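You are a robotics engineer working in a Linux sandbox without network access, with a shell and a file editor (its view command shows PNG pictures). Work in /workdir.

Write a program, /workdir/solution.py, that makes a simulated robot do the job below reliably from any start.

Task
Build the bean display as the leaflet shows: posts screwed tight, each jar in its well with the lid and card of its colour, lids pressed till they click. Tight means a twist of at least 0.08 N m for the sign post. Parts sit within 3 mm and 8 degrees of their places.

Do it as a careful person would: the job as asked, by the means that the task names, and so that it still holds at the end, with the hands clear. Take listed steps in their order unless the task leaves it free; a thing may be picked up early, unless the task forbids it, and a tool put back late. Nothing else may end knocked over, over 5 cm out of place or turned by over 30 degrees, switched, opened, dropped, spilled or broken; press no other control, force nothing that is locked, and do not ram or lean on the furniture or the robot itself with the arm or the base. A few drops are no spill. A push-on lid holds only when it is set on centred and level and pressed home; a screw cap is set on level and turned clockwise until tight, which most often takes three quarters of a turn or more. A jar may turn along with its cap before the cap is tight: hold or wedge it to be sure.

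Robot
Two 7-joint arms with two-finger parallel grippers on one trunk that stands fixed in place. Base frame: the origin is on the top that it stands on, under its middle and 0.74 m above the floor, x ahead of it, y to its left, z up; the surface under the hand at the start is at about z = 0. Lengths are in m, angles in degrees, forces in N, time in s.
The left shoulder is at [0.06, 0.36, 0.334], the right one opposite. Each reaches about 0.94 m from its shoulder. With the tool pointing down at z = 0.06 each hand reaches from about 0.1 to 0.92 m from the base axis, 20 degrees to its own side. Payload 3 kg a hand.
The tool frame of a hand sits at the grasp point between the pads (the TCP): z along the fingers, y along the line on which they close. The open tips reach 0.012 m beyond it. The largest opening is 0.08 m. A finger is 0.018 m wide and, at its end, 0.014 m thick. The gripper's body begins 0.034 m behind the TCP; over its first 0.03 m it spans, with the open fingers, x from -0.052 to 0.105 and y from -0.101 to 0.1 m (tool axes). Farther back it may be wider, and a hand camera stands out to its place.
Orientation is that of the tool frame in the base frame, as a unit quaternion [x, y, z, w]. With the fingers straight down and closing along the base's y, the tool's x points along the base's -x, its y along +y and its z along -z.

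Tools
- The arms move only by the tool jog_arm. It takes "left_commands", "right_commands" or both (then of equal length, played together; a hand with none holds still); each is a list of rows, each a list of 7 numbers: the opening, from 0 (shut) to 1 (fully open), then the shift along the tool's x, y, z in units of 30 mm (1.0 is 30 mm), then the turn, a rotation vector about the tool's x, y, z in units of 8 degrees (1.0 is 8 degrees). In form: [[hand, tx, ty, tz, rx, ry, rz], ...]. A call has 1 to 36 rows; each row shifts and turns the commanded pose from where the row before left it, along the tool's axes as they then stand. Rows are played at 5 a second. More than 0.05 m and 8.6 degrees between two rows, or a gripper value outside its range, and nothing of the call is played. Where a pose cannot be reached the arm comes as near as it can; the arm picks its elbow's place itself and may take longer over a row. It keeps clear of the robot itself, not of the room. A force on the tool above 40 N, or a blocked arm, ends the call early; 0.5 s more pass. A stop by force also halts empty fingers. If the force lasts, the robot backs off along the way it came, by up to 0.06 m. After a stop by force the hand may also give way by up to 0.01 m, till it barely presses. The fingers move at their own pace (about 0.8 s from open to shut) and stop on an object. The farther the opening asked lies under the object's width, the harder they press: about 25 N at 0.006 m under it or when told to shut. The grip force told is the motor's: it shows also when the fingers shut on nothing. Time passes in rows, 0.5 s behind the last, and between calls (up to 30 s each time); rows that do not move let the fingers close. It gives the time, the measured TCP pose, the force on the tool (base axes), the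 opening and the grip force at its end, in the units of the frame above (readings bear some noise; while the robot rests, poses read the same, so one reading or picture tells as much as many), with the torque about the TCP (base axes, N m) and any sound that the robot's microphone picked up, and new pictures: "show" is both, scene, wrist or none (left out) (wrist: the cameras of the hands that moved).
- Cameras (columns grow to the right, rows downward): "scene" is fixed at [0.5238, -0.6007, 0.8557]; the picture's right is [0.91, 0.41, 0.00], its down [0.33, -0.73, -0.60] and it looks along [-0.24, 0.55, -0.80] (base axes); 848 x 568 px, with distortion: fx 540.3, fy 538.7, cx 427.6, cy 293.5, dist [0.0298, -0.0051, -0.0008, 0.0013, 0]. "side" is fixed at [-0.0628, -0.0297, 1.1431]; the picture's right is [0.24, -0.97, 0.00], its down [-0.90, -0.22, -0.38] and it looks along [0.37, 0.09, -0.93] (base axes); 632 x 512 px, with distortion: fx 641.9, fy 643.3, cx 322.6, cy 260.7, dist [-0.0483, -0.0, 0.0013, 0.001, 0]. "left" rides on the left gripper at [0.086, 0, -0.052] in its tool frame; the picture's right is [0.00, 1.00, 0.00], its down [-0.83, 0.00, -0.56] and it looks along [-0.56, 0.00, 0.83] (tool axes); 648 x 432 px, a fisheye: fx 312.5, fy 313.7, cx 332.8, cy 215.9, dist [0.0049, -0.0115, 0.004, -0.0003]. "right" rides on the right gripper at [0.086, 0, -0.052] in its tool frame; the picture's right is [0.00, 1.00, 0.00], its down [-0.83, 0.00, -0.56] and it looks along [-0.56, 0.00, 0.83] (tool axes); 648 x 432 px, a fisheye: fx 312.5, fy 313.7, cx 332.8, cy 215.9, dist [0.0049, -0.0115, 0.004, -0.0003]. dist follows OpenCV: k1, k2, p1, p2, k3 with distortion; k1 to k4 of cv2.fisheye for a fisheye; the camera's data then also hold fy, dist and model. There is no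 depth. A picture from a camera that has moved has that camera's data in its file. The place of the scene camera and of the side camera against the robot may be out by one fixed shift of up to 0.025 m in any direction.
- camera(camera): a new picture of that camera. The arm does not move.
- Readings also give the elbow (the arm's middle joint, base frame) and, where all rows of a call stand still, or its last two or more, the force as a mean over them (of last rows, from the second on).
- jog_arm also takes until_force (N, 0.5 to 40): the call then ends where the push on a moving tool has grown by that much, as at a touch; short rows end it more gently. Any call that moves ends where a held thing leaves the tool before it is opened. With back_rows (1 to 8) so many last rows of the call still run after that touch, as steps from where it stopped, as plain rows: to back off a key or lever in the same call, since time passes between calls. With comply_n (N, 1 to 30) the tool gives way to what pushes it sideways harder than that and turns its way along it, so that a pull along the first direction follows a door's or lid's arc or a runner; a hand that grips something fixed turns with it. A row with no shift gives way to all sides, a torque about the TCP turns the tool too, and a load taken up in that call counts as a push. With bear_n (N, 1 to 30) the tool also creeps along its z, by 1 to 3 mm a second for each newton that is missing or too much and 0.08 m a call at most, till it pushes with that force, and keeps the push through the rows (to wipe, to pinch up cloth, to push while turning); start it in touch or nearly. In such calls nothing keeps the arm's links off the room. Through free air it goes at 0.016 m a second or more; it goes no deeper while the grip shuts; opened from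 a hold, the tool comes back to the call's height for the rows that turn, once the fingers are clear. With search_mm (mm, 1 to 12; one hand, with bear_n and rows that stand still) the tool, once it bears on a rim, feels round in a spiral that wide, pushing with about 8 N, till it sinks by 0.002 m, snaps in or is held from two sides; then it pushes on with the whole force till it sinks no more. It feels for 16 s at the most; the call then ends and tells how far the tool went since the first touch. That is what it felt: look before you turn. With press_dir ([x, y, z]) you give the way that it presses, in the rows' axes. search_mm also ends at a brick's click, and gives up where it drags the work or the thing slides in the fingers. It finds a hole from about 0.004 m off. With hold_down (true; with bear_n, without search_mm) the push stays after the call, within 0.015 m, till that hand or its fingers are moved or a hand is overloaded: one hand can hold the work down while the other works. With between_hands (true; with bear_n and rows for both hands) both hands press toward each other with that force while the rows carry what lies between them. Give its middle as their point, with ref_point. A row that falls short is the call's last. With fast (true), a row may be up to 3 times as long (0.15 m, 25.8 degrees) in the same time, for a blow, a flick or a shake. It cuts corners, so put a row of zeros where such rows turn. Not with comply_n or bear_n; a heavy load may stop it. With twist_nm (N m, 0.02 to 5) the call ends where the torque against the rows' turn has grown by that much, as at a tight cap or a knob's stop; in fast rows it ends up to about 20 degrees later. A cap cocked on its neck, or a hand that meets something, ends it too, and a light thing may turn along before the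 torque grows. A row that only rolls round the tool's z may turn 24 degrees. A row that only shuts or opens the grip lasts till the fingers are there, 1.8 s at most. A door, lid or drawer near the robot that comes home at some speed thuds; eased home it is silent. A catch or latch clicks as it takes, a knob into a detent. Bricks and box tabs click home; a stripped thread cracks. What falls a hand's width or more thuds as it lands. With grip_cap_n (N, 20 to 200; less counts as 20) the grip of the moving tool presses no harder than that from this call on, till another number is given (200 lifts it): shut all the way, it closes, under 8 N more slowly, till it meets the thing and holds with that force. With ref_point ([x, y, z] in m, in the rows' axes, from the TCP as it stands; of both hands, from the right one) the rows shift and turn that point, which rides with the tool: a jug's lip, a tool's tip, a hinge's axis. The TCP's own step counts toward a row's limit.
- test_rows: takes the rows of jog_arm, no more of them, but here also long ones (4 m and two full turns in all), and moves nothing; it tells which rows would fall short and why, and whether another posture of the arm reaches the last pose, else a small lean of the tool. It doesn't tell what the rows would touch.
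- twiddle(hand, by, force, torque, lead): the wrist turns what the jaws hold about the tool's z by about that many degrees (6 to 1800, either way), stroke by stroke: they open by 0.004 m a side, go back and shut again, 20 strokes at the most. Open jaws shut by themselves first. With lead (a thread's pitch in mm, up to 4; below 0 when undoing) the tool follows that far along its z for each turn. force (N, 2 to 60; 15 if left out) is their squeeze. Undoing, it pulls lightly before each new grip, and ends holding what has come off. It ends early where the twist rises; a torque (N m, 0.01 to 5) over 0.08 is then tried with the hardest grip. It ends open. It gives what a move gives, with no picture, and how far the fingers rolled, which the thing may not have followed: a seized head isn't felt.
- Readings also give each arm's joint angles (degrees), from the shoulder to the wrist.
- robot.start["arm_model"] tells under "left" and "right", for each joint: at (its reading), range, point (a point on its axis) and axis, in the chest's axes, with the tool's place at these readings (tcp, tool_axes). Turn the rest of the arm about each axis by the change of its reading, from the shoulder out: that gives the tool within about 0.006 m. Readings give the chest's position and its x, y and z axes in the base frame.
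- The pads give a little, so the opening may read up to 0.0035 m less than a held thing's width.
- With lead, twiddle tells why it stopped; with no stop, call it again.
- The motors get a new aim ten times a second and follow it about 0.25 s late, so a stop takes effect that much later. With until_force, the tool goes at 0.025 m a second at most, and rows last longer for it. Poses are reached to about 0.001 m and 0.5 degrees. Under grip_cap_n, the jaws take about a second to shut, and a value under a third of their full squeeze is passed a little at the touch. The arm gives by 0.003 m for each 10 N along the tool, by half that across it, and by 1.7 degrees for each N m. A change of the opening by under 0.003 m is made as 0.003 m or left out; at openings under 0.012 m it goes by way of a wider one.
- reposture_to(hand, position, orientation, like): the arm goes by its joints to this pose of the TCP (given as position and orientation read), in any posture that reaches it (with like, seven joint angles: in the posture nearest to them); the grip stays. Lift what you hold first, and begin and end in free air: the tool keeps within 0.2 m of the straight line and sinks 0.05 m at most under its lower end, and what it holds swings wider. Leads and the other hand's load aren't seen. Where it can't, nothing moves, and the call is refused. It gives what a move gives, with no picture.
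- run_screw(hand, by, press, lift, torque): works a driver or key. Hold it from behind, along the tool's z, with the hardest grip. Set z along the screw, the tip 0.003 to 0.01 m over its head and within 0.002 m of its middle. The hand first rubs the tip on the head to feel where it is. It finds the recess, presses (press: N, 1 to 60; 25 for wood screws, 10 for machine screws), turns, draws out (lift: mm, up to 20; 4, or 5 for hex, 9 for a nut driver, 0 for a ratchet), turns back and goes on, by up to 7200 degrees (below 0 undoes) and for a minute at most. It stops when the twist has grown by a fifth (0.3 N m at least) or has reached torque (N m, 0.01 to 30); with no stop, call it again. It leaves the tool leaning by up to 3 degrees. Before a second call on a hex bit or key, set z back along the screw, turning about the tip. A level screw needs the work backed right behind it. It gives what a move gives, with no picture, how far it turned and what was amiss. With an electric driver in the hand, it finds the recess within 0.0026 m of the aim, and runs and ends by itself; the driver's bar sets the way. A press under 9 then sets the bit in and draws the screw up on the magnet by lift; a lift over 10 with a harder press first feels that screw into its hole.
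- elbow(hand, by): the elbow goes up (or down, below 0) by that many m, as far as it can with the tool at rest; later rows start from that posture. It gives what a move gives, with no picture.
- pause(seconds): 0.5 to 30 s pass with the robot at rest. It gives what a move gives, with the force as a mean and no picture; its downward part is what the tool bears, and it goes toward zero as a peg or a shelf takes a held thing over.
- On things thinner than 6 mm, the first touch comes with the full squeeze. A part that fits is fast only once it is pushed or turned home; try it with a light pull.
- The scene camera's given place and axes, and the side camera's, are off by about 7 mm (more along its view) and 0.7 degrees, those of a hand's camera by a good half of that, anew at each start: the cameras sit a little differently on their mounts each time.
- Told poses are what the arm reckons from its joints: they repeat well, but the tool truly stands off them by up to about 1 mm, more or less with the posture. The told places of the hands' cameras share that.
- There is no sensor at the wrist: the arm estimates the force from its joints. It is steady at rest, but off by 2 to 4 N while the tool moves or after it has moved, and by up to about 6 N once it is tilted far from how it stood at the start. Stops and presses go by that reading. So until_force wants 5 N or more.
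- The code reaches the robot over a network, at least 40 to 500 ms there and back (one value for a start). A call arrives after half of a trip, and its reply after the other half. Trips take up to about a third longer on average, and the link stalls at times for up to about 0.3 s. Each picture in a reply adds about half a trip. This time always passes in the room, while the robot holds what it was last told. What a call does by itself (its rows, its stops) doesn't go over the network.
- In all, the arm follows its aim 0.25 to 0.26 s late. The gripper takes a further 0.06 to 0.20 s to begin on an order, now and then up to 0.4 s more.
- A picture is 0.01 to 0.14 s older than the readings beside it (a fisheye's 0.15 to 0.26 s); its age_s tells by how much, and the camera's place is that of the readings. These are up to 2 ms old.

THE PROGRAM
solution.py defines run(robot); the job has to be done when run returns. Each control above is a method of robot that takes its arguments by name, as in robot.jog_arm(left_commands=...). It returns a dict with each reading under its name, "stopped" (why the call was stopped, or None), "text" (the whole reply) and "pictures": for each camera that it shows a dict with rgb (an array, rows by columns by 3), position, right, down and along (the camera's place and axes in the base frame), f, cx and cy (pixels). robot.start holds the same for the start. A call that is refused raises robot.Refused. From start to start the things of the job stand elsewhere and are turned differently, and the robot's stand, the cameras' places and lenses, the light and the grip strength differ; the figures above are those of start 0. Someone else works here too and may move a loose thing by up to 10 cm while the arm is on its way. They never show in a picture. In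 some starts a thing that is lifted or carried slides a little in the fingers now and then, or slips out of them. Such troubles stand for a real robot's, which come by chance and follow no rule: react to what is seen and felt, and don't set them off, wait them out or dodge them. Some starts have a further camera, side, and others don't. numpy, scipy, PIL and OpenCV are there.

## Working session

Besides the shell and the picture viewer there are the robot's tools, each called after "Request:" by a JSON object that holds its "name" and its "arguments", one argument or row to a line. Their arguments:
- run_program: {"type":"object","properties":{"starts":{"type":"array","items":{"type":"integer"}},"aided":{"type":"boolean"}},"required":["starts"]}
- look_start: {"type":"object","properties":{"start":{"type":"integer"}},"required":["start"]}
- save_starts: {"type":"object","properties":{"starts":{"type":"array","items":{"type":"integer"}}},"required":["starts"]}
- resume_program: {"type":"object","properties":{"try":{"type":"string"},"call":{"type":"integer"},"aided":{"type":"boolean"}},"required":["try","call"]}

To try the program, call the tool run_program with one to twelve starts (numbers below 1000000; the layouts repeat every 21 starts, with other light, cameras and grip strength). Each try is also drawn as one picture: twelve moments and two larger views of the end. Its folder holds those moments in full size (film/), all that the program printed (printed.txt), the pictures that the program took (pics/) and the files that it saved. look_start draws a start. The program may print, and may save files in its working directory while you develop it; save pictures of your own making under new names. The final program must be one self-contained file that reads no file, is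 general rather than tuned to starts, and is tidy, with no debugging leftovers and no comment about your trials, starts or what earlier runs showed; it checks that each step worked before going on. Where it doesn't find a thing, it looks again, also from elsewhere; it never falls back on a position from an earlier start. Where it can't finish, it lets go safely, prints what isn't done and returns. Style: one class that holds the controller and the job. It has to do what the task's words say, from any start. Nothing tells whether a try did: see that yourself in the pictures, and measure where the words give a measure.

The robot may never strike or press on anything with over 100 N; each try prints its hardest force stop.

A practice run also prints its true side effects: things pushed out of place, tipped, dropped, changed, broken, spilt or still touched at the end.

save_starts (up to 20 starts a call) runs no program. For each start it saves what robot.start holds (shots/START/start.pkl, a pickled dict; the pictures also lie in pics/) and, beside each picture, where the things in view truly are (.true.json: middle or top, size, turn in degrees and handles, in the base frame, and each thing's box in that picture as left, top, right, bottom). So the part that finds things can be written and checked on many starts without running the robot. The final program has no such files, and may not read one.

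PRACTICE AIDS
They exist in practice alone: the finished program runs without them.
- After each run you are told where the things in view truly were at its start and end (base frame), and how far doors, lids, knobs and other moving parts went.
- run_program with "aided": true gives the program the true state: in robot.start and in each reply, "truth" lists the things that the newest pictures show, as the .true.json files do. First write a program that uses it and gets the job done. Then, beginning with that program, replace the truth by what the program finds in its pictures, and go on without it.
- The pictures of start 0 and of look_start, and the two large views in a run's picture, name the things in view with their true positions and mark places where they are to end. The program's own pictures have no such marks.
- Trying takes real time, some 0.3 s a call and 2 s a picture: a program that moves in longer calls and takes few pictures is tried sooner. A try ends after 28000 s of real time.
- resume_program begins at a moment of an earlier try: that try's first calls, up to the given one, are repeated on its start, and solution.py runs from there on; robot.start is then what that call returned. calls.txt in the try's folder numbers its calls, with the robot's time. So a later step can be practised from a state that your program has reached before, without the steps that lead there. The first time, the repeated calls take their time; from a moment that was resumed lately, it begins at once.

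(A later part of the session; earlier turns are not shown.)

View /workdir/runs/050_start114/film.png

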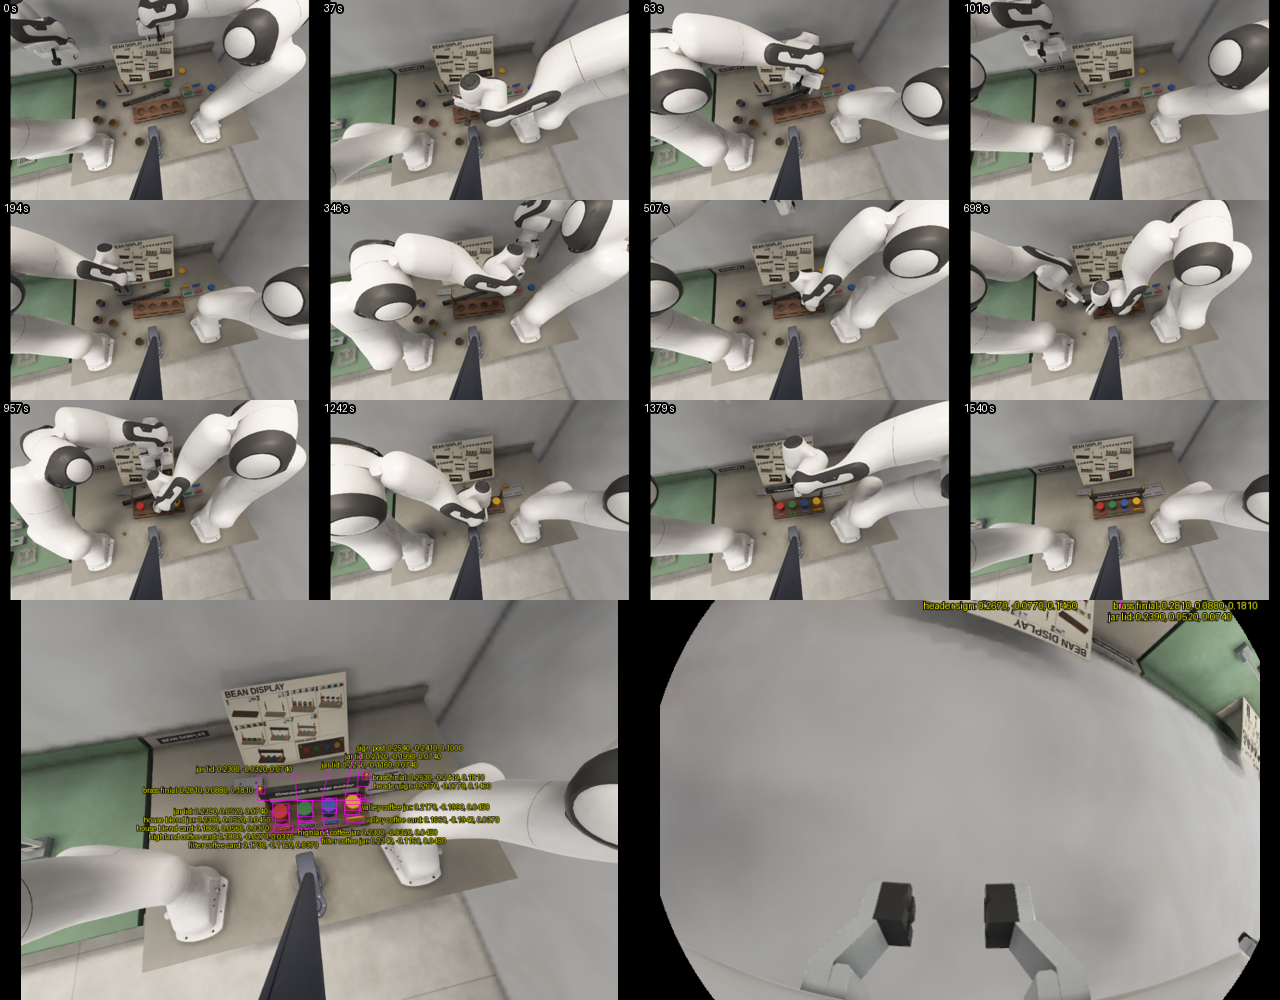

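```bash
cd /workdir; grep -n -i "flip\|both sides\|either way\|two-sided\|turns" dev/p1_geom.py dev/p5_plan.py | head -20
```

```text
dev/p1_geom.py:58:# of that it may stop; the turns that leave it the same; the heights and shifts at which it may be gripped.
dev/p1_geom.py:60:HANDLING = {kind: Record(**dict(zip(("width", "depth", "short", "turns", "heights", "shifts"), row)))
dev/p1_geom.py:382:def tool_at(thing, grip, turns):
dev/p1_geom.py:384:    R = thing.R @ spin(UP, turns) @ grip.R.T
dev/p1_geom.py:416:    turns, shifts = [], []
dev/p1_geom.py:421:        turns.append(R)
dev/p1_geom.py:423:    return np.stack(turns, 1), np.stack(shifts, 1)
dev/p1_geom.py:427:    turns, shifts = link_motions(arm, q)
dev/p1_geom.py:428:    return turns[:, 6] @ arm.tcp + shifts[:, 6], turns[:, 6] @ arm.R
dev/p1_geom.py:432:    turns, shifts = link_motions(arm, q)
dev/p1_geom.py:433:    return np.einsum("nmij,mj->nmi", turns[:, arm.link], arm.balls[:, :3]) + shifts[:, arm.link]
dev/p1_geom.py:441:        turns, shifts = link_motions(arm, q)
dev/p1_geom.py:442:        tip = turns[:, 6] @ arm.tcp + shifts[:, 6]
dev/p1_geom.py:443:        twist = np.radians(turn_vector(R @ np.swapaxes(turns[:, 6] @ arm.R, 1, 2)))
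dev/p1_geom.py:447:        axes = np.einsum("njab,jb->nja", turns, arm.axis)
dev/p1_geom.py:448:        pivots = np.einsum("njab,jb->nja", turns, arm.point) + shifts
dev/p5_plan.py:11:        p, R = (np.concatenate(column) for column in zip(*(tool_at(thing, grip, how.turns) for grip in grips)))
dev/p5_plan.py:33:        best = {clear[i] // len(how.turns): i for i in np.argsort(-cost) if np.isfinite(cost[i])}
dev/p5_plan.py:34:        return [Record(hand=hand, grip=grips[number], turn=how.turns[clear[i] % len(how.turns)], above=above[i],
```

```bash
cd /workdir && cat dev/p1_geom.py
```

```text
"""Builds the bean display: posts, jars, lids, cards, header sign and finials, in the leaflet's order.

Things are found with the hand cameras, which are calibrated on the display's base. Every grasp and
every way is planned against a model of the arms and of all that stands on the table. Lengths are in
metres and angles in degrees. A thing's frame has its origin in the middle of its underside, z up.
"""
import functools
import heapq
import itertools
from types import SimpleNamespace as Record

import cv2
import numpy as np
from scipy.ndimage import gaussian_filter1d, minimum_filter
from scipy.optimize import least_squares
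from scipy.spatial.transform import Rotation

HANDS = ("left", "right")
SIDE = {"left": 1, "right": -1}
COLOURS = ("red", "green", "blue", "yellow")
STEPS = ("post", "jar", "lid", "card", "sign", "finial")
EX, EY, UP = np.eye(3)
FULL_OPENING = 0.08
CAMERA_AT = np.array([0.086, 0.0, -0.052])
CAMERA_ALONG = np.array([-0.562, 0.0, 0.827])
FOLDED = np.array([0.0, -25, 0, 130, 0, 75, 0])
# Drawn up like this, an arm swings past the mast.
TUCKED = np.array([[turn, -50, 0, 110, 0, 100, -45] for turn in (0, 130)])
# From a wrist that is rolled farther over than this, a load cannot be brought away upright.
WRIST_ROLL = 120
MOST_STRAIN = 3.0
# A way is checked each time that the hand, out to its radius, has moved by this step.
HAND_RADIUS, CHECK_STEP = 0.12, 0.012

# The base, in its own frame: x toward its back, y to the left.
BASE_TOP = 0.028
BASE_HALF = (0.064, 0.185)
HOLE_X, HOLE_Y, HOLE_RADIUS = 0.044, 0.165, 0.0033
WELL_X, WELL_RADIUS, WELL_DEPTH = 0.004, 0.0265, 0.014
SLOT_X, SLOT_HALF, SLOT_DEPTH = -0.047, (0.0025, 0.029), 0.014
STATIONS = (0.126, 0.042, -0.042, -0.126)

# The loose parts.
STUD, WOOD, PIN = 0.010, 0.095, 0.058
WOOD_RADIUS, PIN_RADIUS, CHAMFER = 0.009, 0.004, 0.0018
JAR_RADIUS, JAR_HEIGHT, LABEL = 0.0254, 0.062, (0.014, 0.047)
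LID_RADIUS, LID_HEIGHT, LID_DEPTH = 0.026, 0.015, 0.010
FINIAL_RADIUS, FINIAL_HEIGHT, FINIAL_DEPTH = 0.010, 0.026, 0.013
CARD_HALF, SIGN_HALF = (0.002, 0.028, 0.023), (0.009, 0.18, 0.0225)
SIGN_HOLE_RADIUS = 0.005
HOLDER_TOP, RACK_FLOOR = 0.018, 0.005

# The coloured discs of the leaflet's view from above.
DISC_RADIUS, DISC_HEIGHT, DISC_PITCH, LEAFLET_LEAN = 0.0118, 0.0467, 0.0417, 33
DISCS_AT = np.array([0.026, -0.102, 0.0])

# How each kind is handled: its width between the pads; how deep it goes into its seat, and how far short
# of that it may stop; the turns that leave it the same; the heights and shifts at which it may be gripped.
ROUND, FLAT = np.arange(0, 360, 15), np.array([0, 180])
HANDLING = {kind: Record(**dict(zip(("width", "depth", "short", "turns", "heights", "shifts"), row)))
            for kind, row in {
    "post": (2 * PIN_RADIUS, STUD, 0.005, ROUND, (0.136,), (0, 0.008, -0.008)),
    "jar": (2 * JAR_RADIUS, WELL_DEPTH, 0.003, ROUND, (0.043, 0.049), (0,)),
    "lid": (2 * LID_RADIUS, LID_DEPTH, 0.005, ROUND, (0.0145,), (0, 0.007, -0.007)),
    "card": (2 * CARD_HALF[0], SLOT_DEPTH, 0.002, FLAT, (0.044, 0.049), (0, 0.012, -0.012, 0.022, -0.022)),
    "sign": (2 * SIGN_HALF[0], PIN, 0.003, FLAT, (0.038, 0.044, 0.0495), (0, 0.01, -0.01, 0.02, -0.02)),
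    "finial": (2 * FINIAL_RADIUS, FINIAL_DEPTH, 0.004, ROUND, (0.0155, 0.022), (0, 0.004, -0.004, 0.0075, -0.0075)),
    "well": (0.016, WELL_DEPTH, 0.002, ROUND, (0.018,), (0,)),
    "face": (0.016, 0.0, 0.0, FLAT, (0.0,), (0,)),
}.items()}
PITCHES = (0, 15, -15, 30, -30, 42, -42, 52)
# What has fallen over may be gripped at further pitches, at these heights and widths, or from end to
# end: by its length, with the tool so far off its axis.
SIDEWAYS = (66, 78, 90, -58, -74, 147, -128)
ACROSS = {"post": ((0.115, 2 * PIN_RADIUS), *((height, 2 * WOOD_RADIUS) for height in (0.075, 0.045, 0.02))),
          "jar": ((0.028, 2 * JAR_RADIUS),), "lid": ((-0.002, 2 * LID_RADIUS),)}
ENDWISE = {"jar": (JAR_HEIGHT, (0, 0.014)), "finial": (FINIAL_HEIGHT, (0.006,))}
# How much more an odd grip costs for these kinds; the costs from which a slot, or a plan, is worth avoiding.
FUSSY = {"post": 4, "finial": 3}
AWKWARD_SLOT, AWKWARD_PLAN = 7, 12
# The lids leave the fingers no room to open lower down, so a card slides the last of its way by itself.
CARD_SLIDE = 0.007
# A card that lies flat is pressed so far from its bottom and dragged until so much of it juts out over the
# table's edge. The fingers go down so far beyond it, so wide open, and tip it up by this angle as they shut.
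FACE, DRAG_FORCE, JUT, BEYOND, SCOOP_PLAY, SCOOP = 0.02, 10, 0.017, 0.014, 0.066, 30
# The pitches at which the fingertips have a purchase on it; an arm that is folded farther does not press evenly.
DRAG_PITCHES, DRAG_ELBOW = (0, 15, -15, 28, -28), 163
# Room that the fingers leave, and how high over a seat's mouth the hand travels and takes its aim.
APPROACH_PLAY, RELEASE_PLAY, NARROWEST, RISE, HOVER = 0.016, 0.006, 0.012, 0.055, 0.028
# A load that has moved farther than this in the fingers has slid; it is looked for at these depths.
SLID, SLIDES = 0.005, (-0.01, 0, 0.011, 0.022)
TIGHT, THREAD_PITCH, THREAD_TURN, CLICK_FORCES = 0.08, 1.0, 1000, (16, 23, 30)
# Where a post's stud feels for its hole, along and across the pads.
PECKS = [0.0006 * np.sqrt(k) * np.array([1.4 * np.cos(2.4 * k), 0.7 * np.sin(2.4 * k), 0]) for k in range(18)]
# How far the arm gives for each newton, and how far the rack or the base may be slid out of the robot's way.
GIVE, SHIFT, MOST_SHIFT = 0.0003, 0.032, 0.042
PEDESTALS = np.array([[0.06, 0.36, 0], [0.06, -0.36, 0]])

WANTED = [("post", None, 2), ("finial", None, 2), ("sign", None, 1),
          *((kind, colour, 1) for kind in ("jar", "lid", "card", "disc") for colour in COLOURS)]


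# ---------------------------------------------------------------------------------------- geometry

def unit(v):
    return v / (np.linalg.norm(v, axis=-1, keepdims=True) + 1e-12)


def spin(axis, degrees):
    """The rotation matrices about an axis by one or many angles."""
    angles = np.radians(np.asarray(degrees, float))[..., None, None]
    x, y, z = axis
    cross = np.array([[0, -z, y], [z, 0, -x], [-y, x, 0]])
    return np.eye(3) + np.sin(angles) * cross + (1 - np.cos(angles)) * (cross @ cross)


def turn_vector(matrices):
    return Rotation.from_matrix(matrices).as_rotvec(degrees=True)


def turn_matrix(vectors):
    return Rotation.from_rotvec(vectors, degrees=True).as_matrix()


def levelled(R, axis=UP):
    """R after the least turn that brings its given axis upright."""
    now = R @ axis
    cross = np.cross(now, UP)
    angle = np.degrees(np.arctan2(np.linalg.norm(cross, axis=-1), now[..., 2]))
    return turn_matrix(unit(cross) * angle[..., None]) @ R


def lean(R):
    return np.degrees(np.arccos(np.clip(R[..., 2, 2], -1, 1)))


def heading(R):
    return np.degrees(np.arctan2(R[..., 1, 0], R[..., 0, 0]))


def bearing(R):
    """The level direction in which a thing's top points."""
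    return heading(R[:, ::-1])


def pointing_down(yaw=0.0, pitch=0.0):
    """The tool's axes; a positive pitch lifts the hand camera's side."""
    return spin(UP, yaw) @ np.diag([-1.0, 1.0, -1.0]) @ spin(EY, pitch)


def solid(centre, half, rounding=0.0, R=np.eye(3)):
    """A box whose upright edges are rounded; with full rounding, a cylinder."""
    return Record(centre=np.array(centre, float), half=np.array(half, float), rounding=rounding, R=R)


def cylinder(radius, low, high, x=0.0, y=0.0):
    return solid([x, y, (low + high) / 2], [radius, radius, (high - low) / 2], radius)


def table_from(edge):
    return altered(solid([edge + 1, 0, -0.5], [1, 1.5, 0.5]), edge=edge)


def placed(solids, p, R):
    return [solid(p + R @ s.centre, s.half, s.rounding, R @ s.R) for s in solids]


def stacked(solids):
    """Many solids as one, with an axis for them in front."""
    return Record(centre=np.array([[s.centre] for s in solids]), half=np.array([[s.half] for s in solids]),
                  rounding=np.array([[s.rounding] for s in solids]), R=np.array([s.R for s in solids]))


def part(kind, p, R=np.eye(3), colour=None):
    """A thing, or a site for one; so much of it is sunk out of sight, and its host is what it sits on."""
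    return Record(kind=kind, colour=colour, p=np.array(p, float), R=R, sunk=SLOT_DEPTH * (kind == "card"),
                  match=0.0, cover=0.0, host=None, parked=False)


def distance_to(body, points):
    """The signed distance of points from a solid."""
    q = np.abs((points - body.centre) @ body.R) - body.half
    x, y, z = q[..., 0] + body.rounding, q[..., 1] + body.rounding, q[..., 2]
    flat = np.hypot(np.maximum(x, 0), np.maximum(y, 0)) + np.minimum(np.maximum(x, y), 0) - body.rounding
    return np.hypot(np.maximum(flat, 0), np.maximum(z, 0)) + np.minimum(np.maximum(flat, z), 0)


def gap_to(solids, centres, radii, enough=0.06):
    """For each of many sets of balls, its least distance from the solids, up to what is enough."""
    middle = centres.mean(1)
    extent = (np.linalg.norm(centres - middle[:, None], axis=-1) + radii).max(1)
    least = np.full(len(centres), enough)
    for body, bound in zip(solids, solids and distance_to(stacked(solids), middle) - extent):
        near = bound < least
        if near.any():
            least[near] = np.minimum(least[near], (distance_to(body, centres[near]) - radii).min(1))
    return least


def gap_between(centres, radii, others, other_radii):
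    """For each of many sets of balls, its least distance from other balls."""
    square = ((centres ** 2).sum(-1)[..., None] + (others ** 2).sum(-1)[..., None, :]
              - 2 * centres @ np.swapaxes(others, -1, -2))
    return (np.sqrt(np.maximum(square, 0)) - radii[:, None] - other_radii).min((1, 2))


def balls_in(low, high, radius):
    """Balls (x, y, z, radius) that fill a box."""
    spans = [np.linspace(a + radius, b - radius, int(np.ceil((b - a) / radius / 2 - 0.1)))
             if b - a > 2.2 * radius else [(a + b) / 2] for a, b in zip(low, high)]
    return np.array(np.meshgrid(*spans, [radius])).reshape(4, -1).T


def balls_along(start, end, radius, count):
    return np.c_[np.linspace(start, end, count), np.full(count, radius)]


@functools.lru_cache(64)
def hand_balls(hand, opening):
    """The gripper, its camera and the last link, in the tool frame."""
    pad = opening / 2
    finger = np.vstack([balls_in([-0.009, pad, -0.006], [0.009, pad + 0.0145, 0.012], 0.0025),
                        balls_in([-0.010, pad + 0.004, -0.015], [0.010, pad + 0.020, -0.007], 0.004),
                        balls_in([-0.010, pad + 0.002, -0.034], [0.010, pad + 0.026, -0.017], 0.004)])
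    ring = spin(UP, np.arange(0, 360, 30)) @ [0.036, 0.0, -0.114]
    camera = np.array(list(itertools.product((-0.0085, 0.0085), repeat=3))) @ spin(EY, 34) + [0.093, 0, -0.062]
    return np.vstack([finger, finger * [1, -1, 1, 1], np.c_[ring, np.full(len(ring), 0.009)],
                      np.c_[camera, np.full(len(camera), 0.0065)],
                      balls_in([-0.021, -0.103, -0.046], [0.021, 0.103, -0.034], 0.006),
                      balls_along([0, -0.082, -0.058], [0, 0.082, -0.058], 0.023, 9),
                      balls_along([0, -0.078, -0.094], [0, 0.078, -0.094], 0.026, 8),
                      balls_in([-0.055, -0.018, -0.080], [-0.031, 0.018, -0.042], 0.006),
                      balls_along([0.035, 0, -0.090], [0.07, 0, -0.073], 0.009, 3),
                      [[0.093, 0, -0.062, 0.015], [0, 0, -0.088, 0.034], [0, 0, -0.150, 0.045],
                       [0, SIDE[hand] * 0.062, -0.130, 0.032]]])


# What each kind of thing takes up, in its own frame.
BULK = {
    "base": [solid([0, 0, BASE_TOP / 2], [*BASE_HALF, BASE_TOP / 2], 0.004)],
    "post": [cylinder(WOOD_RADIUS, -STUD, WOOD), cylinder(PIN_RADIUS, WOOD, WOOD + PIN)],
    "jar": [cylinder(JAR_RADIUS, 0, JAR_HEIGHT)],
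    "lid": [cylinder(LID_RADIUS, 0, LID_HEIGHT)],
    "card": [solid([0, 0, CARD_HALF[2]], CARD_HALF)],
    "sign": [solid([0, 0, SIGN_HALF[2]], SIGN_HALF)],
    "finial": [cylinder(FINIAL_RADIUS, 0, FINIAL_HEIGHT)],
    "well": [cylinder(WELL_RADIUS, 0, WELL_DEPTH)],
    "face": [cylinder(CARD_HALF[2], 0, 0)],
    "holder": [solid([0, 0, HOLDER_TOP / 2], [0.023, 0.052, HOLDER_TOP / 2])],
    "rack": [solid([0, 0, 0.008], [0.045, 0.082, 0.008])],
    "leaflet": [solid([0.086, 0, 0.127], [0.005, 0.215, 0.156], R=spin(EY, 33)),
                solid([0.13, 0, 0.03], [0.07, 0.215, 0.03])],
}
# The walls ahead and behind; the robot's mast, and the berth that it gives its arms' feet.
WALLS = [solid([1.215, 0, 0.5], [0.5, 1.5, 1]), solid([-0.95, 0, 0.5], [0.5, 1.5, 1])]
MAST = [cylinder(0.052, 0, 0.07), cylinder(0.04, 0, 0.09), solid([-0.02, 0, 0.096], [0.094, 0.028, 0.013], 0.005),
        solid([-0.09, 0, 0.55], [0.021, 0.021, 0.47], 0.021, spin(EY, -11.3))]
FEET = [piece for x, y, _ in PEDESTALS for piece in (
    cylinder(0.101, 0, 0.158, x, y), cylinder(0.076, 0, 0.3, x, y), cylinder(0.092, 0.2, 0.42, x, y),
    solid([x - 0.078, y, 0.02], [0.085, 0.102, 0.02], 0.01))]
# Round the outer side of its foot an arm is too cramped to work, and the other does not reach.
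NOOKS = [cylinder(0.15, 0, 0.158, x, y + 0.05 * np.sign(y)) for x, y, _ in PEDESTALS]
# Until the table has been surveyed, anything may stand here.
UNSEEN = [solid([0.35, 0, 0.09], [0.4, 0.9, 0.09]), solid([0.67, 0, 0.135], [0.1, 0.9, 0.135])]


def bulk_of(thing, margin=0.0):
    return [solid(s.centre, s.half + margin, s.rounding + margin, s.R)
            for s in placed(BULK[thing.kind], thing.p, thing.R)]


def balls_of(kind):
    """Balls that stand for a thing, in its own frame."""
    return np.vstack([balls_in(s.centre - s.half, s.centre + s.half, max(s.half.min(), 0.005)) for s in BULK[kind]])


def middle_of(thing):
    return thing.p + thing.R @ BULK[thing.kind][-1].centre


def centred_at(thing, middle, R):
    """A copy of a thing, loose, with its middle at a point."""
    return altered(thing, p=middle - R @ BULK[thing.kind][-1].centre, R=R, sunk=0.0, host=None)


def laid(thing, middle, R):
    """A copy of a thing that rests on the table on one of its sides, with its middle over a point."""
    thing = centred_at(thing, middle, R)
    return altered(thing, p=thing.p - UP * min(s.centre[2] - np.abs(R[2]) @ s.half for s in bulk_of(thing)))


def is_fallen(thing):
    return lean(thing.R) > 25


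def is_flat(thing):
    """Whether a thing is a card that lies on its face."""
    return thing.kind == "card" and abs(thing.R[2, 0]) > 0.8


def tipped_up(card):
    """A card that juts out over the table's edge, as the fingers will hold it, but drawn farther out."""
    return altered(card, p=card.p + BEYOND * card.R[:, 2], R=spin(UP, bearing(card.R)) @ spin(EY, 90 - SCOOP))


def is_shallow(thing, grip):
    """Whether a grip has a card by no more than its rim."""
    return thing.kind == "card" and -grip.p @ grip.R[:, 2] > 2 * CARD_HALF[2]


def apart(a, b):
    """How far two poses are apart, with a turn counted at a lever of 5 cm."""
    return np.linalg.norm(a.p - b.p) + 0.05 * np.radians(np.linalg.norm(turn_vector(a.R @ b.R.T)))


def settle(thing, site):
    thing.p, thing.R, thing.sunk, thing.host = site.p, site.R, site.sunk, site.host


def is_in(thing, site):
    """Whether a thing is straight in a site's seat, if not yet quite home."""
    off = middle_of(thing) - middle_of(site)
    high = HANDLING[site.kind].short + 0.002 + CARD_SLIDE * (site.kind == "card")
    return np.linalg.norm(off[:2]) < 0.004 and off[2] < high and lean(site.R.T @ thing.R) < 6


def altered(original, **changes):
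    return Record(**{**vars(original), **changes})


def root(thing):
    """What a thing sits on in the end, short of the table."""
    return thing if thing.host is None else root(thing.host)


def off_robot(point):
    """The level direction away from the nearest of the robot's mast and pedestals."""
    return unit(min([point * [1, 1, 0], *((point - PEDESTALS) * [1, 1, 0])], key=np.linalg.norm))


def midway(things, lengthwise):
    """The pose on the table amid some things, with its y along the given direction."""
    return (np.mean([thing.p for thing in things], 0) * [1, 1, 0],
            spin(UP, np.degrees(np.arctan2(-lengthwise[0], lengthwise[1]))))


def grip_at(place, R, width, cost):
    """A grip, as the thing's pose in the tool frame, from the tool's pose in the thing's."""
    return Record(p=-R.T @ place, R=R.T, width=width, cost=cost)


def grips_for(kind, pitches=PITCHES):
    """The grips on a thing that stands, the plainest first."""
    how, grips = HANDLING[kind], []
    for height, shift, pitch in itertools.product(how.heights, how.shifts, pitches):
        R = pointing_down(90, pitch)
        lowest = 0.0025 + 0.012 * abs(R[2, 2]) + 0.009 * abs(R[2, 0])
        cost = abs(pitch) / 20 + abs(shift) / (max(how.shifts) or 1) * 0.8 + abs(height - how.heights[0]) / 0.007
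        grips.append(grip_at([0, shift, max(height, lowest)], R, how.width, cost * FUSSY.get(kind, 1)))
    return sorted(grips, key=lambda grip: grip.cost)


def rescue_grips(kind):
    """The further grips on a thing that has fallen over."""
    length, offsets = ENDWISE.get(kind, (0, ()))
    grips = [altered(grip, cost=3 + grip.cost / 8) for grip in grips_for(kind, SIDEWAYS)]
    for (height, width), shift, pitch in itertools.product(ACROSS.get(kind, ()), (0.008, -0.008), (-42, *SIDEWAYS)):
        grips.append(grip_at([0, shift, height], pointing_down(90, pitch), width, 6))
    for offset, pitch in itertools.product(offsets, PITCHES):
        grips.append(grip_at([offset, 0, length / 2], spin(EY, 90) @ pointing_down(90, pitch), length, 7))
    return grips


def batches(grips):
    """The grips in batches of like cost and width, the plainest first."""
    def likeness(grip):
        return grip.cost >= 1, grip.cost >= 2.5, grip.width

    return [list(batch) for _, batch in itertools.groupby(sorted(grips, key=likeness), likeness)]


def tool_at(thing, grip, turns):
    """The tool's poses for a grip on a thing, turned about the thing's axis."""
    R = thing.R @ spin(UP, turns) @ grip.R.T
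    return thing.p - R @ grip.p, R


# -------------------------------------------------------------------------------------- kinematics

def arm_from(start, hand):
    """An arm's joints and the balls that stand for its links, in the base frame."""
    model = start["arm_model"][hand]
    chest, origin = np.array(start["chest axes"]).T, np.array(start["chest position"])
    point, axis = np.array(model["point"]) @ chest.T + origin, unit(np.array(model["axis"]) @ chest.T)
    R = Rotation.from_matrix(chest @ np.array(model["tool_axes"]).T).as_matrix()
    tcp = chest @ model["tcp"] + origin
    shoulder, upper, elbow, wrist = point[1], point[2], point[3], point[5]
    forearm = axis[4] * np.sign(axis[4] @ (elbow - wrist))
    inner = -SIDE[hand] * axis[5]
    links = [(1, balls_along(shoulder - 0.07 * axis[1], shoulder + 0.07 * axis[1], 0.064, 3)),
             (1, balls_along(0.7 * shoulder + 0.3 * upper, 0.1 * shoulder + 0.9 * upper, 0.064, 4)),
             (3, balls_along(elbow - 0.055 * axis[3], elbow + 0.055 * axis[3], 0.060, 3)),
             (4, balls_along(wrist + 0.31 * forearm, wrist + 0.21 * forearm, 0.062, 3)),
             (4, balls_along(wrist + 0.16 * forearm + 0.06 * inner,
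                             wrist + 0.06 * forearm + 0.08 * inner, 0.044, 3)),
             (4, balls_along(wrist + 0.075 * inner, wrist, 0.056, 3)),
             (5, balls_along(tcp - 0.19 * R[:, 2], tcp - 0.25 * R[:, 2], 0.048, 2))]
    return Record(at=np.array(model["at"]), limits=np.array(model["range"]).T, point=point, axis=axis,
                  tcp=tcp, R=R, balls=np.vstack([balls for _, balls in links]),
                  link=np.concatenate([[link] * len(balls) for link, balls in links]))


def link_motions(arm, q):
    """How each link is turned and shifted in the postures q, from where the model has it."""
    R, t = np.tile(np.eye(3), (len(q), 1, 1)), np.zeros((len(q), 3))
    turns, shifts = [], []
    for j in range(7):
        pivot = R @ arm.point[j] + t
        R = R @ spin(arm.axis[j], q[:, j] - arm.at[j])
        t = pivot - R @ arm.point[j]
        turns.append(R)
        shifts.append(t)
    return np.stack(turns, 1), np.stack(shifts, 1)


def tool_pose(arm, q):
    turns, shifts = link_motions(arm, q)
    return turns[:, 6] @ arm.tcp + shifts[:, 6], turns[:, 6] @ arm.R


def link_balls(arm, q):
    turns, shifts = link_motions(arm, q)
    return np.einsum("nmij,mj->nmi", turns[:, arm.link], arm.balls[:, :3]) + shifts[:, arm.link]


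def solve_arm(arm, q, p, R, rounds=30, ease=True):
    """Postures near q that bring the tool to the poses, and which of them truly do."""
    q = np.array(q, float)
    low, high = arm.limits[0] + 3, arm.limits[1] - 3
    for count in range(rounds + 1):
        turns, shifts = link_motions(arm, q)
        tip = turns[:, 6] @ arm.tcp + shifts[:, 6]
        twist = np.radians(turn_vector(R @ np.swapaxes(turns[:, 6] @ arm.R, 1, 2)))
        error = np.c_[p - tip, 0.3 * twist]
        if count == rounds:
            return q, np.linalg.norm(error, axis=1) < 0.001
        axes = np.einsum("njab,jb->nja", turns, arm.axis)
        pivots = np.einsum("njab,jb->nja", turns, arm.point) + shifts
        jacobian = np.concatenate([np.cross(axes, tip[:, None] - pivots), 0.3 * axes], 2)
        room = np.minimum(q - low, high - q)
        willing = np.clip(room / 8, 0.03, 1)[..., None]
        drift = np.zeros_like(q)
        if ease and count < rounds - 4:
            drift = np.radians(np.clip(12 - room, 0, 12) * np.sign(low + high - 2 * q)) / 3
        normal = np.swapaxes(jacobian, 1, 2) @ (jacobian * willing) + 1e-4 * np.eye(6)
        rest = error - np.einsum("nj,njk->nk", drift, jacobian)
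        step = np.degrees(drift + ((jacobian * willing) @ np.linalg.solve(normal, rest[..., None]))[..., 0])
        q = np.clip(q + step / np.maximum(1, np.abs(step).max(1, keepdims=True) / 20), low, high)


def seed_postures(arm, hand, p, R):
    """For each pose, first guesses with the elbow upright and swung to either side."""
    offset = p - 0.2 * R[:, :, 2] - arm.point[0]
    outward = -SIDE[hand] * np.degrees(np.arctan2(offset[:, 1], offset[:, 0]))
    roll = outward + SIDE[hand] * heading(R @ np.diag([-1.0, 1.0, -1.0]))
    seeds = []
    for swing, wrist in ((0, 0), (45, 50), (-45, -50), (20, 110), (-20, -110)):
        q = np.tile([swing, 15, -swing, 140, wrist, 25 if abs(wrist) < 90 else 0, -wrist], (len(p), 1)) * 1.0
        q[:, 0] += outward
        q[:, 6] = (q[:, 6] + roll + 225) % 360 - 225
        seeds.append(np.clip(q, arm.limits[0] + 10, arm.limits[1] - 10))
    return np.stack(seeds, 1)


def strain(arm, q):
    """How awkward postures are: near a joint's end, or with the elbow or the wrist swung out."""
    room = np.minimum(q - arm.limits[0], arm.limits[1] - q)
    room[..., 3] = np.minimum(room[..., 3] * 2, q[..., 3] - 30)
    return ((np.clip(1 - room / 22, 0, None) ** 2).sum(-1) * 3
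            + (q[..., 0] / 110) ** 4 + (q[..., 2] / 110) ** 2 + (q[..., 4] / 110) ** 2)
```

```bash
cd /workdir && for s in 107 109 110; do echo "## $s"; grep -n -B4 -A2 -i "above 40\|exceed\|blocked" runs/049_start$s/log.txt | cut -c1-190 | head -70; done
```

```text
## 107
## 109
## 110
```

```bash
cd /workdir && cat dev/p3_motion.py
```

```text
class BeanDisplay:
    """The controller and the job."""

    def __init__(self, robot):
        self.robot = robot
        self.readings = dict(robot.start)
        self.arms = {hand: arm_from(robot.start, hand) for hand in HANDS}
        self.opening = {hand: FULL_OPENING for hand in HANDS}
        self.aim = {hand: self.pose(hand) for hand in HANDS}
        self.mount = {hand: np.zeros(6) for hand in HANDS}
        self.held = {hand: None for hand in HANDS}
        self.things = []
        self.sites = []
        self.berths = []
        self.balked = {hand: [] for hand in HANDS}
        self.trail = {hand: [] for hand in HANDS}
        self.base = None
        self.table = table_from(-1.0)
        self.order = []
        self.stance = None
        self.watcher = None
        self.grey = {}
        self.heard = ""
        self.surveyed = False
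        self.random = np.random.default_rng(0)

    # ------------------------------------------------------------------------------------ readings

    def call(self, control, **arguments):
        reply = getattr(self.robot, control)(**arguments)
        self.readings.update(reply)
        self.heard += str(reply.get("heard", ""))
        return reply

    def pose(self, hand):
        return (np.array(self.readings[hand + "_position"]),
                Rotation.from_quat(self.readings[hand + "_orientation"]).as_matrix())

    def joints(self, hand):
        return np.array(self.readings[hand + "_joint angles"])

    def width(self, hand):
        return self.readings[hand + "_width"]

    def push(self, hand):
        return np.array(self.readings[hand + "_contact_force"])

    # --------------------------------------------------------------------------------- short moves

    def jog(self, hand, rows, **options):
        """Plays rows of (shift in m, turn in degrees) and keeps track of the commanded pose."""
        p, R = self.aim[hand]
        commands = []
        for shift, turn in rows:
            commands.append([float(v) for v in (self.opening[hand] / FULL_OPENING,
                                                *np.divide(shift, 0.03), *np.divide(turn, 8))])
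            p, R = p + R @ shift, R @ turn_matrix(turn)
        reply = self.call("jog_arm", **{hand + "_commands": commands}, **options)
        real_p, real_R = self.pose(hand)
        astray = np.linalg.norm(real_p - p) > 0.004 or np.linalg.norm(turn_vector(real_R @ R.T)) > 2
        self.aim[hand] = (real_p, real_R) if reply["stopped"] or astray or "bear_n" in options else (p, R)
        return reply

    def stand(self, hand, rows=1, **options):
        return self.jog(hand, [(np.zeros(3), np.zeros(3))] * rows, **options)

    def move(self, hand, p, R=None, step=0.02, **options):
        """Moves the tool in a straight line, by at most step a row."""
        p0, R0 = self.aim[hand]
        turn = np.zeros(3) if R is None else turn_vector(R0.T @ R)
        count = int(np.clip(np.ceil(max(np.linalg.norm(p - p0) / step, np.linalg.norm(turn) / 6)), 1, 34))
        rows = [((R0 @ turn_matrix(turn * i / count)).T @ (p - p0) / count, turn / count) for i in range(count)]
        return self.jog(hand, rows, **options)

    def set_opening(self, hand, opening, **options):
        self.opening[hand] = float(np.clip(opening, 0, FULL_OPENING))
        return self.stand(hand, **options)

    # ---------------------------------------------------------------------------------- clearances

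    def in_hands(self):
        """The things that the hands hold, brought up to where they now are."""
        for hand, thing in self.held.items():
            if thing is not None:
                p, R = self.pose(hand)
                thing.p, thing.R = p + R @ thing.grip.p, R @ thing.grip.R
        return [thing for thing in self.held.values() if thing is not None]

    def bulks(self, without=(), within=None):
        """The solids of all that stands about, less the given things and those right at a point."""
        gone = [*without, *self.held.values()]
        return [piece for thing in self.things if not any(thing is other for other in gone)
                for piece in bulk_of(thing) if within is None or distance_to(piece, within) > 0.01]

    def solids(self, without=()):
        """All that an arm must keep off; the wall on the right and the next bench lie by the base."""
        middle = self.base.p[1] if self.base else 0.08
        sides = [solid([0.3, min(middle - 0.72, -0.62) - 0.5, 0.5], [1.5, 0.5, 1]),
                 solid([0.3, middle + 0.74 + 0.5, 0], [1.5, 0.5, 0.35])]
        return [self.table] + WALLS + MAST + sides + self.bulks(without) + ([] if self.surveyed else UNSEEN)

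    def load_balls(self, hand):
        """The hand and what it holds, with room for that to slide down, in the tool frame."""
        thing = self.held[hand]
        if thing is None:
            return hand_balls(hand, self.opening[hand])
        balls = balls_of(thing.kind)
        balls = np.vstack([balls, balls[balls[:, 2] < balls[:, 2].min() + 0.001] - [0, 0, 0.012, 0]])
        balls[:, :3] = balls[:, :3] @ thing.grip.R.T + thing.grip.p
        return np.vstack([hand_balls(hand, self.width(hand)), balls])

    def hand_gap(self, balls, p, R, solids):
        return gap_to(solids + FEET, balls[:, :3] @ np.swapaxes(R, 1, 2) + p[:, None], balls[:, 3])

    def arm_gap(self, hand, q, solids, other=True):
        """How clear the links are of the room, and they and the hand of the robot, less a margin.

        The other arm counts as it stands, not at all, or in the given postures.
        """
        arm = self.arms[hand]
        p, R = tool_pose(arm, q)
        coarse = hand_balls(hand, FULL_OPENING)
        coarse = np.vstack([coarse[coarse[:, 3] > 0.012], [[0, y, -0.005, 0.02] for y in (-0.045, 0, 0.045)]])
        centres = np.concatenate([link_balls(arm, q), coarse[:, :3] @ np.swapaxes(R, 1, 2) + p[:, None]], 1)
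        radii = np.r_[arm.balls[:, 3], coarse[:, 3]]
        link = np.r_[arm.link, np.full(len(coarse), 6)]
        upper, lower, stout = link <= 1, link >= 5, (link >= 4) & (radii > 0.04)
        gaps = [gap_to(solids, centres[:, link < 6], radii[link < 6]),
                gap_to(FEET, centres[:, stout], radii[stout]),
                gap_between(centres[:, lower], radii[lower], centres[:, upper], radii[upper])]
        if other is not False:
            mate = self.mate(hand)
            mate_arm, postures = self.arms[mate], np.atleast_2d(self.joints(mate) if other is True else other)
            load = self.load_balls(mate)
            load = load[(load[:, 3] > 0.0085) | (np.arange(len(load)) % 12 == 0)]
            for links, mate_p, mate_R in zip(link_balls(mate_arm, postures), *tool_pose(mate_arm, postures)):
                gaps.append(gap_between(centres, radii, np.vstack([links, load[:, :3] @ mate_R.T + mate_p]),
                                        np.r_[mate_arm.balls[:, 3], load[:, 3]]) - 0.01)
        return np.min(gaps, 0) - 0.008

    def posture_gap(self, hand, q, other=True):
        solids = self.solids()
        return np.minimum(self.arm_gap(hand, q, solids, other),
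                          self.hand_gap(self.load_balls(hand), *tool_pose(self.arms[hand], q), solids))

    @staticmethod
    def mate(hand):
        return HANDS[1 - HANDS.index(hand)]

    def postures_for(self, hand, p, R, solids, other=False):
        """For each pose the easiest clear posture, and its cost, which is infinite if there is none."""
        arm = self.arms[hand]
        seeds = seed_postures(arm, hand, p, R)
        count = seeds.shape[1]
        q, reached = solve_arm(arm, seeds.reshape(-1, 7), np.repeat(p, count, 0), np.repeat(R, count, 0))
        reached &= (np.abs(q[:, 4]) < WRIST_ROLL) & (strain(arm, q) < MOST_STRAIN)
        cost = np.full(len(q), np.inf)
        if reached.any():
            gap = self.arm_gap(hand, q[reached], solids, other)
            cost[reached] = np.where(gap > 0, strain(arm, q[reached]) + 2 * np.clip(1 - gap / 0.03, 0, 1), np.inf)
        best = cost.reshape(-1, count).argmin(1) + count * np.arange(len(p))
        return q[best], cost[best]

    # ----------------------------------------------------------------------------------- long ways

    def upright(self, hand, q, p, R):
        """Postures near q that bring the tool to the poses, but for the tilt that keeps its load upright."""
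        return solve_arm(self.arms[hand], q, p, levelled(R, self.held[hand].grip.R[:, 2]), 15)[0]

    def leg(self, hand, a, b, sway):
        """Postures from a to b, close enough to check; what is carried leans by no more than a sway."""
        arm, thing = self.arms[hand], self.held[hand]
        hops = int(np.ceil(max(1, np.max(np.abs(b - a) / [40, 40, 50, 40, 60, 50, 110]))))
        stops = np.linspace(a, b, hops + 1)
        while True:
            sweeps = (np.linalg.norm(np.diff(tool_pose(arm, stops)[0], axis=0), axis=1)
                      + HAND_RADIUS * np.radians(np.abs(np.diff(stops, axis=0)).max(1)))
            dense = np.concatenate([np.linspace(u, v, 4 + int(sweep / CHECK_STEP), endpoint=False)
                                    for u, v, sweep in zip(stops, stops[1:], sweeps)])
            if thing is None or lean(tool_pose(arm, dense)[1] @ thing.grip.R).max() < sway + lean(
                    tool_pose(arm, stops[[0, -1]])[1] @ thing.grip.R).max():
                return stops[1:], dense
            if len(stops) > 9:
                return None
            stops = np.linspace(a, b, 2 * len(stops) - 1)
            stops[1:-1] = self.upright(hand, stops[1:-1], *tool_pose(arm, stops[1:-1]))

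    def way_points(self, hand, start, goal, spread, margin):
        """Postures through which a way may lead: over both ends, between them, at random and the way the arm came."""
        arm, thing = self.arms[hand], self.held[hand]
        share = np.r_[0, 0, 0, 1, 1, 1, 0.5, 0.5, 0.5, self.random.random(spread)]
        q = start + share[:, None] * (goal - start)
        p, R = tool_pose(arm, q)
        p[:, 2] += np.r_[[0.06, 0.12, 0.2] * 3, self.random.uniform(0.05, 0.3, spread)]
        p[9:, :2] += self.random.normal([0.05, 0], 0.1, (spread, 2))
        behind = np.flatnonzero(p[:6, 0] < 0)
        q[9:] += self.random.random((spread, 1)) ** 2 * (FOLDED - q[9:]) * [0.5, 1, 1, 1, 1, 1, 0]
        loose = thing is None or lean(R[:6] @ thing.grip.R).max() > 25
        q = solve_arm(arm, q, p, R, 15)[0] if loose else self.upright(hand, q, p, R)
        passing = [solve_arm(arm, q[behind], p[behind] + x * EX, R[behind], 15)[0] for x in (0.08, 0.16, 0.24)
                   ] + [TUCKED] if len(behind) else []
        q = np.vstack([q, *self.trail[hand][-10:], *passing])
        level = loose or lean(tool_pose(arm, q)[1] @ thing.grip.R) < 5
        return q[level & (self.posture_gap(hand, q) > margin)]

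    def find_way(self, hand, goal):
        """The stops of a short clear way to a posture, or None."""
        start = self.joints(hand)
        ends = self.posture_gap(hand, np.array([start, goal]))
        for spread, margin in ((0, 0.02), (25, 0.02), (50, 0.012), (80, 0.006)) if ends[1] > 0 else ():
            sway = 10 if margin == 0.02 or getattr(self.held[hand], "kind", None) == "jar" else 60
            nodes = np.vstack([start, goal, self.way_points(hand, start, goal, spread, margin)])
            gaps = self.posture_gap(hand, nodes)
            queue, done = [(0.0, 0.0, 0, 0, [])], set()
            while queue:
                _, length, node, before, stops = heapq.heappop(queue)
                if node in done:
                    continue
                if node != before:
                    leg = self.leg(hand, nodes[before], nodes[node], sway)
                    if leg is None:
                        continue
                    gain = 0.0015 * np.arange(len(leg[1])) - 0.003
                    needed = np.minimum(margin, np.minimum(gaps[before] + gain, gaps[node] + gain[::-1]))
                    if (self.posture_gap(hand, leg[1]) < needed).any():
                        continue
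                    stops = stops + list(leg[0])
                if node == 1:
                    return stops
                done.add(node)
                for onward in set(range(len(nodes))) - done:
                    so_far = length + np.linalg.norm(nodes[onward] - nodes[node]) + 15
                    heapq.heappush(queue, (so_far + np.linalg.norm(nodes[onward] - goal), so_far, onward, node, stops))
        return None

    def give_way(self, hand, posture):
        """Folds an arm up where it is far from the other, as that stands and on its way to a posture."""
        arm, mate = self.arms[hand], self.mate(hand)
        choices = np.array([[turn, lift, 0, elbow, 0, 85, 0] for turn in range(-80, 61, 20)
                            for lift, elbow in ((-40, 135), (-35, 95), (-20, 70))], float)
        if self.held[hand] is not None:
            choices = self.upright(hand, choices, *tool_pose(arm, choices))
        way = np.linspace(self.joints(mate), posture, 4)
        others = np.vstack([*link_balls(self.arms[mate], way), tool_pose(self.arms[mate], way)[0]])
        own = np.concatenate([link_balls(arm, choices)[:, arm.link >= 3], tool_pose(arm, choices)[0][:, None]], 1)
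        away = gap_between(own, np.zeros(own.shape[1]), others, 0.0)
        room = [self.arm_gap(mate, posture[None], [], choice)[0] for choice in choices]
        cost = (np.linalg.norm(choices - self.joints(hand), axis=1) / 2000 - np.minimum(away, 0.45)
                - 20 * np.minimum(room, 0.025))
        clear = self.posture_gap(hand, choices) > 0.03
        return any(np.abs(goal - self.joints(hand)).max() < 10 or self.follow(hand, self.find_way(hand, goal))
                   for goal in choices[clear][np.argsort(cost[clear])][:3])

    def travel(self, hand, goal, beside=False):
        """Takes the arm to a posture, beside the other or with that out of the way; whether it got there."""
        mate, load = self.mate(hand), self.held[hand]
        far = np.abs(goal - self.joints(hand)).max() > 8
        for attempt in range(1 if beside else 3):
            if (far or attempt) and not beside and not self.give_way(mate, goal) and load is None:
                self.give_way(hand, self.joints(mate))
                self.give_way(mate, goal)
            if self.follow(hand, self.find_way(hand, goal)):
                return True
            if load is not None and not self.holds(hand, load.kind):
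                break
        return False

    def follow(self, hand, stops):
        return stops is not None and all(self.hop(hand, q) for q in stops)

    def hop(self, hand, q, halvings=2):
        """Goes by the joints to a near posture; in shorter hops if the robot refuses."""
        p, R = tool_pose(self.arms[hand], q[None])
        self.watcher = None if self.watcher == hand else self.watcher
        try:
            reply = self.call("reposture_to", hand=hand, position=p[0].tolist(), like=q.tolist(),
                              orientation=Rotation.from_matrix(R[0]).as_quat().tolist())
        except self.robot.Refused:
            return halvings > 0 and all(self.hop(hand, stop, halvings - 1) for stop in ((self.joints(hand) + q) / 2, q))
        self.aim[hand] = self.pose(hand) if reply["stopped"] else (p[0], R[0])
        self.trail[hand].append(self.joints(hand))
        return not reply["stopped"]
```

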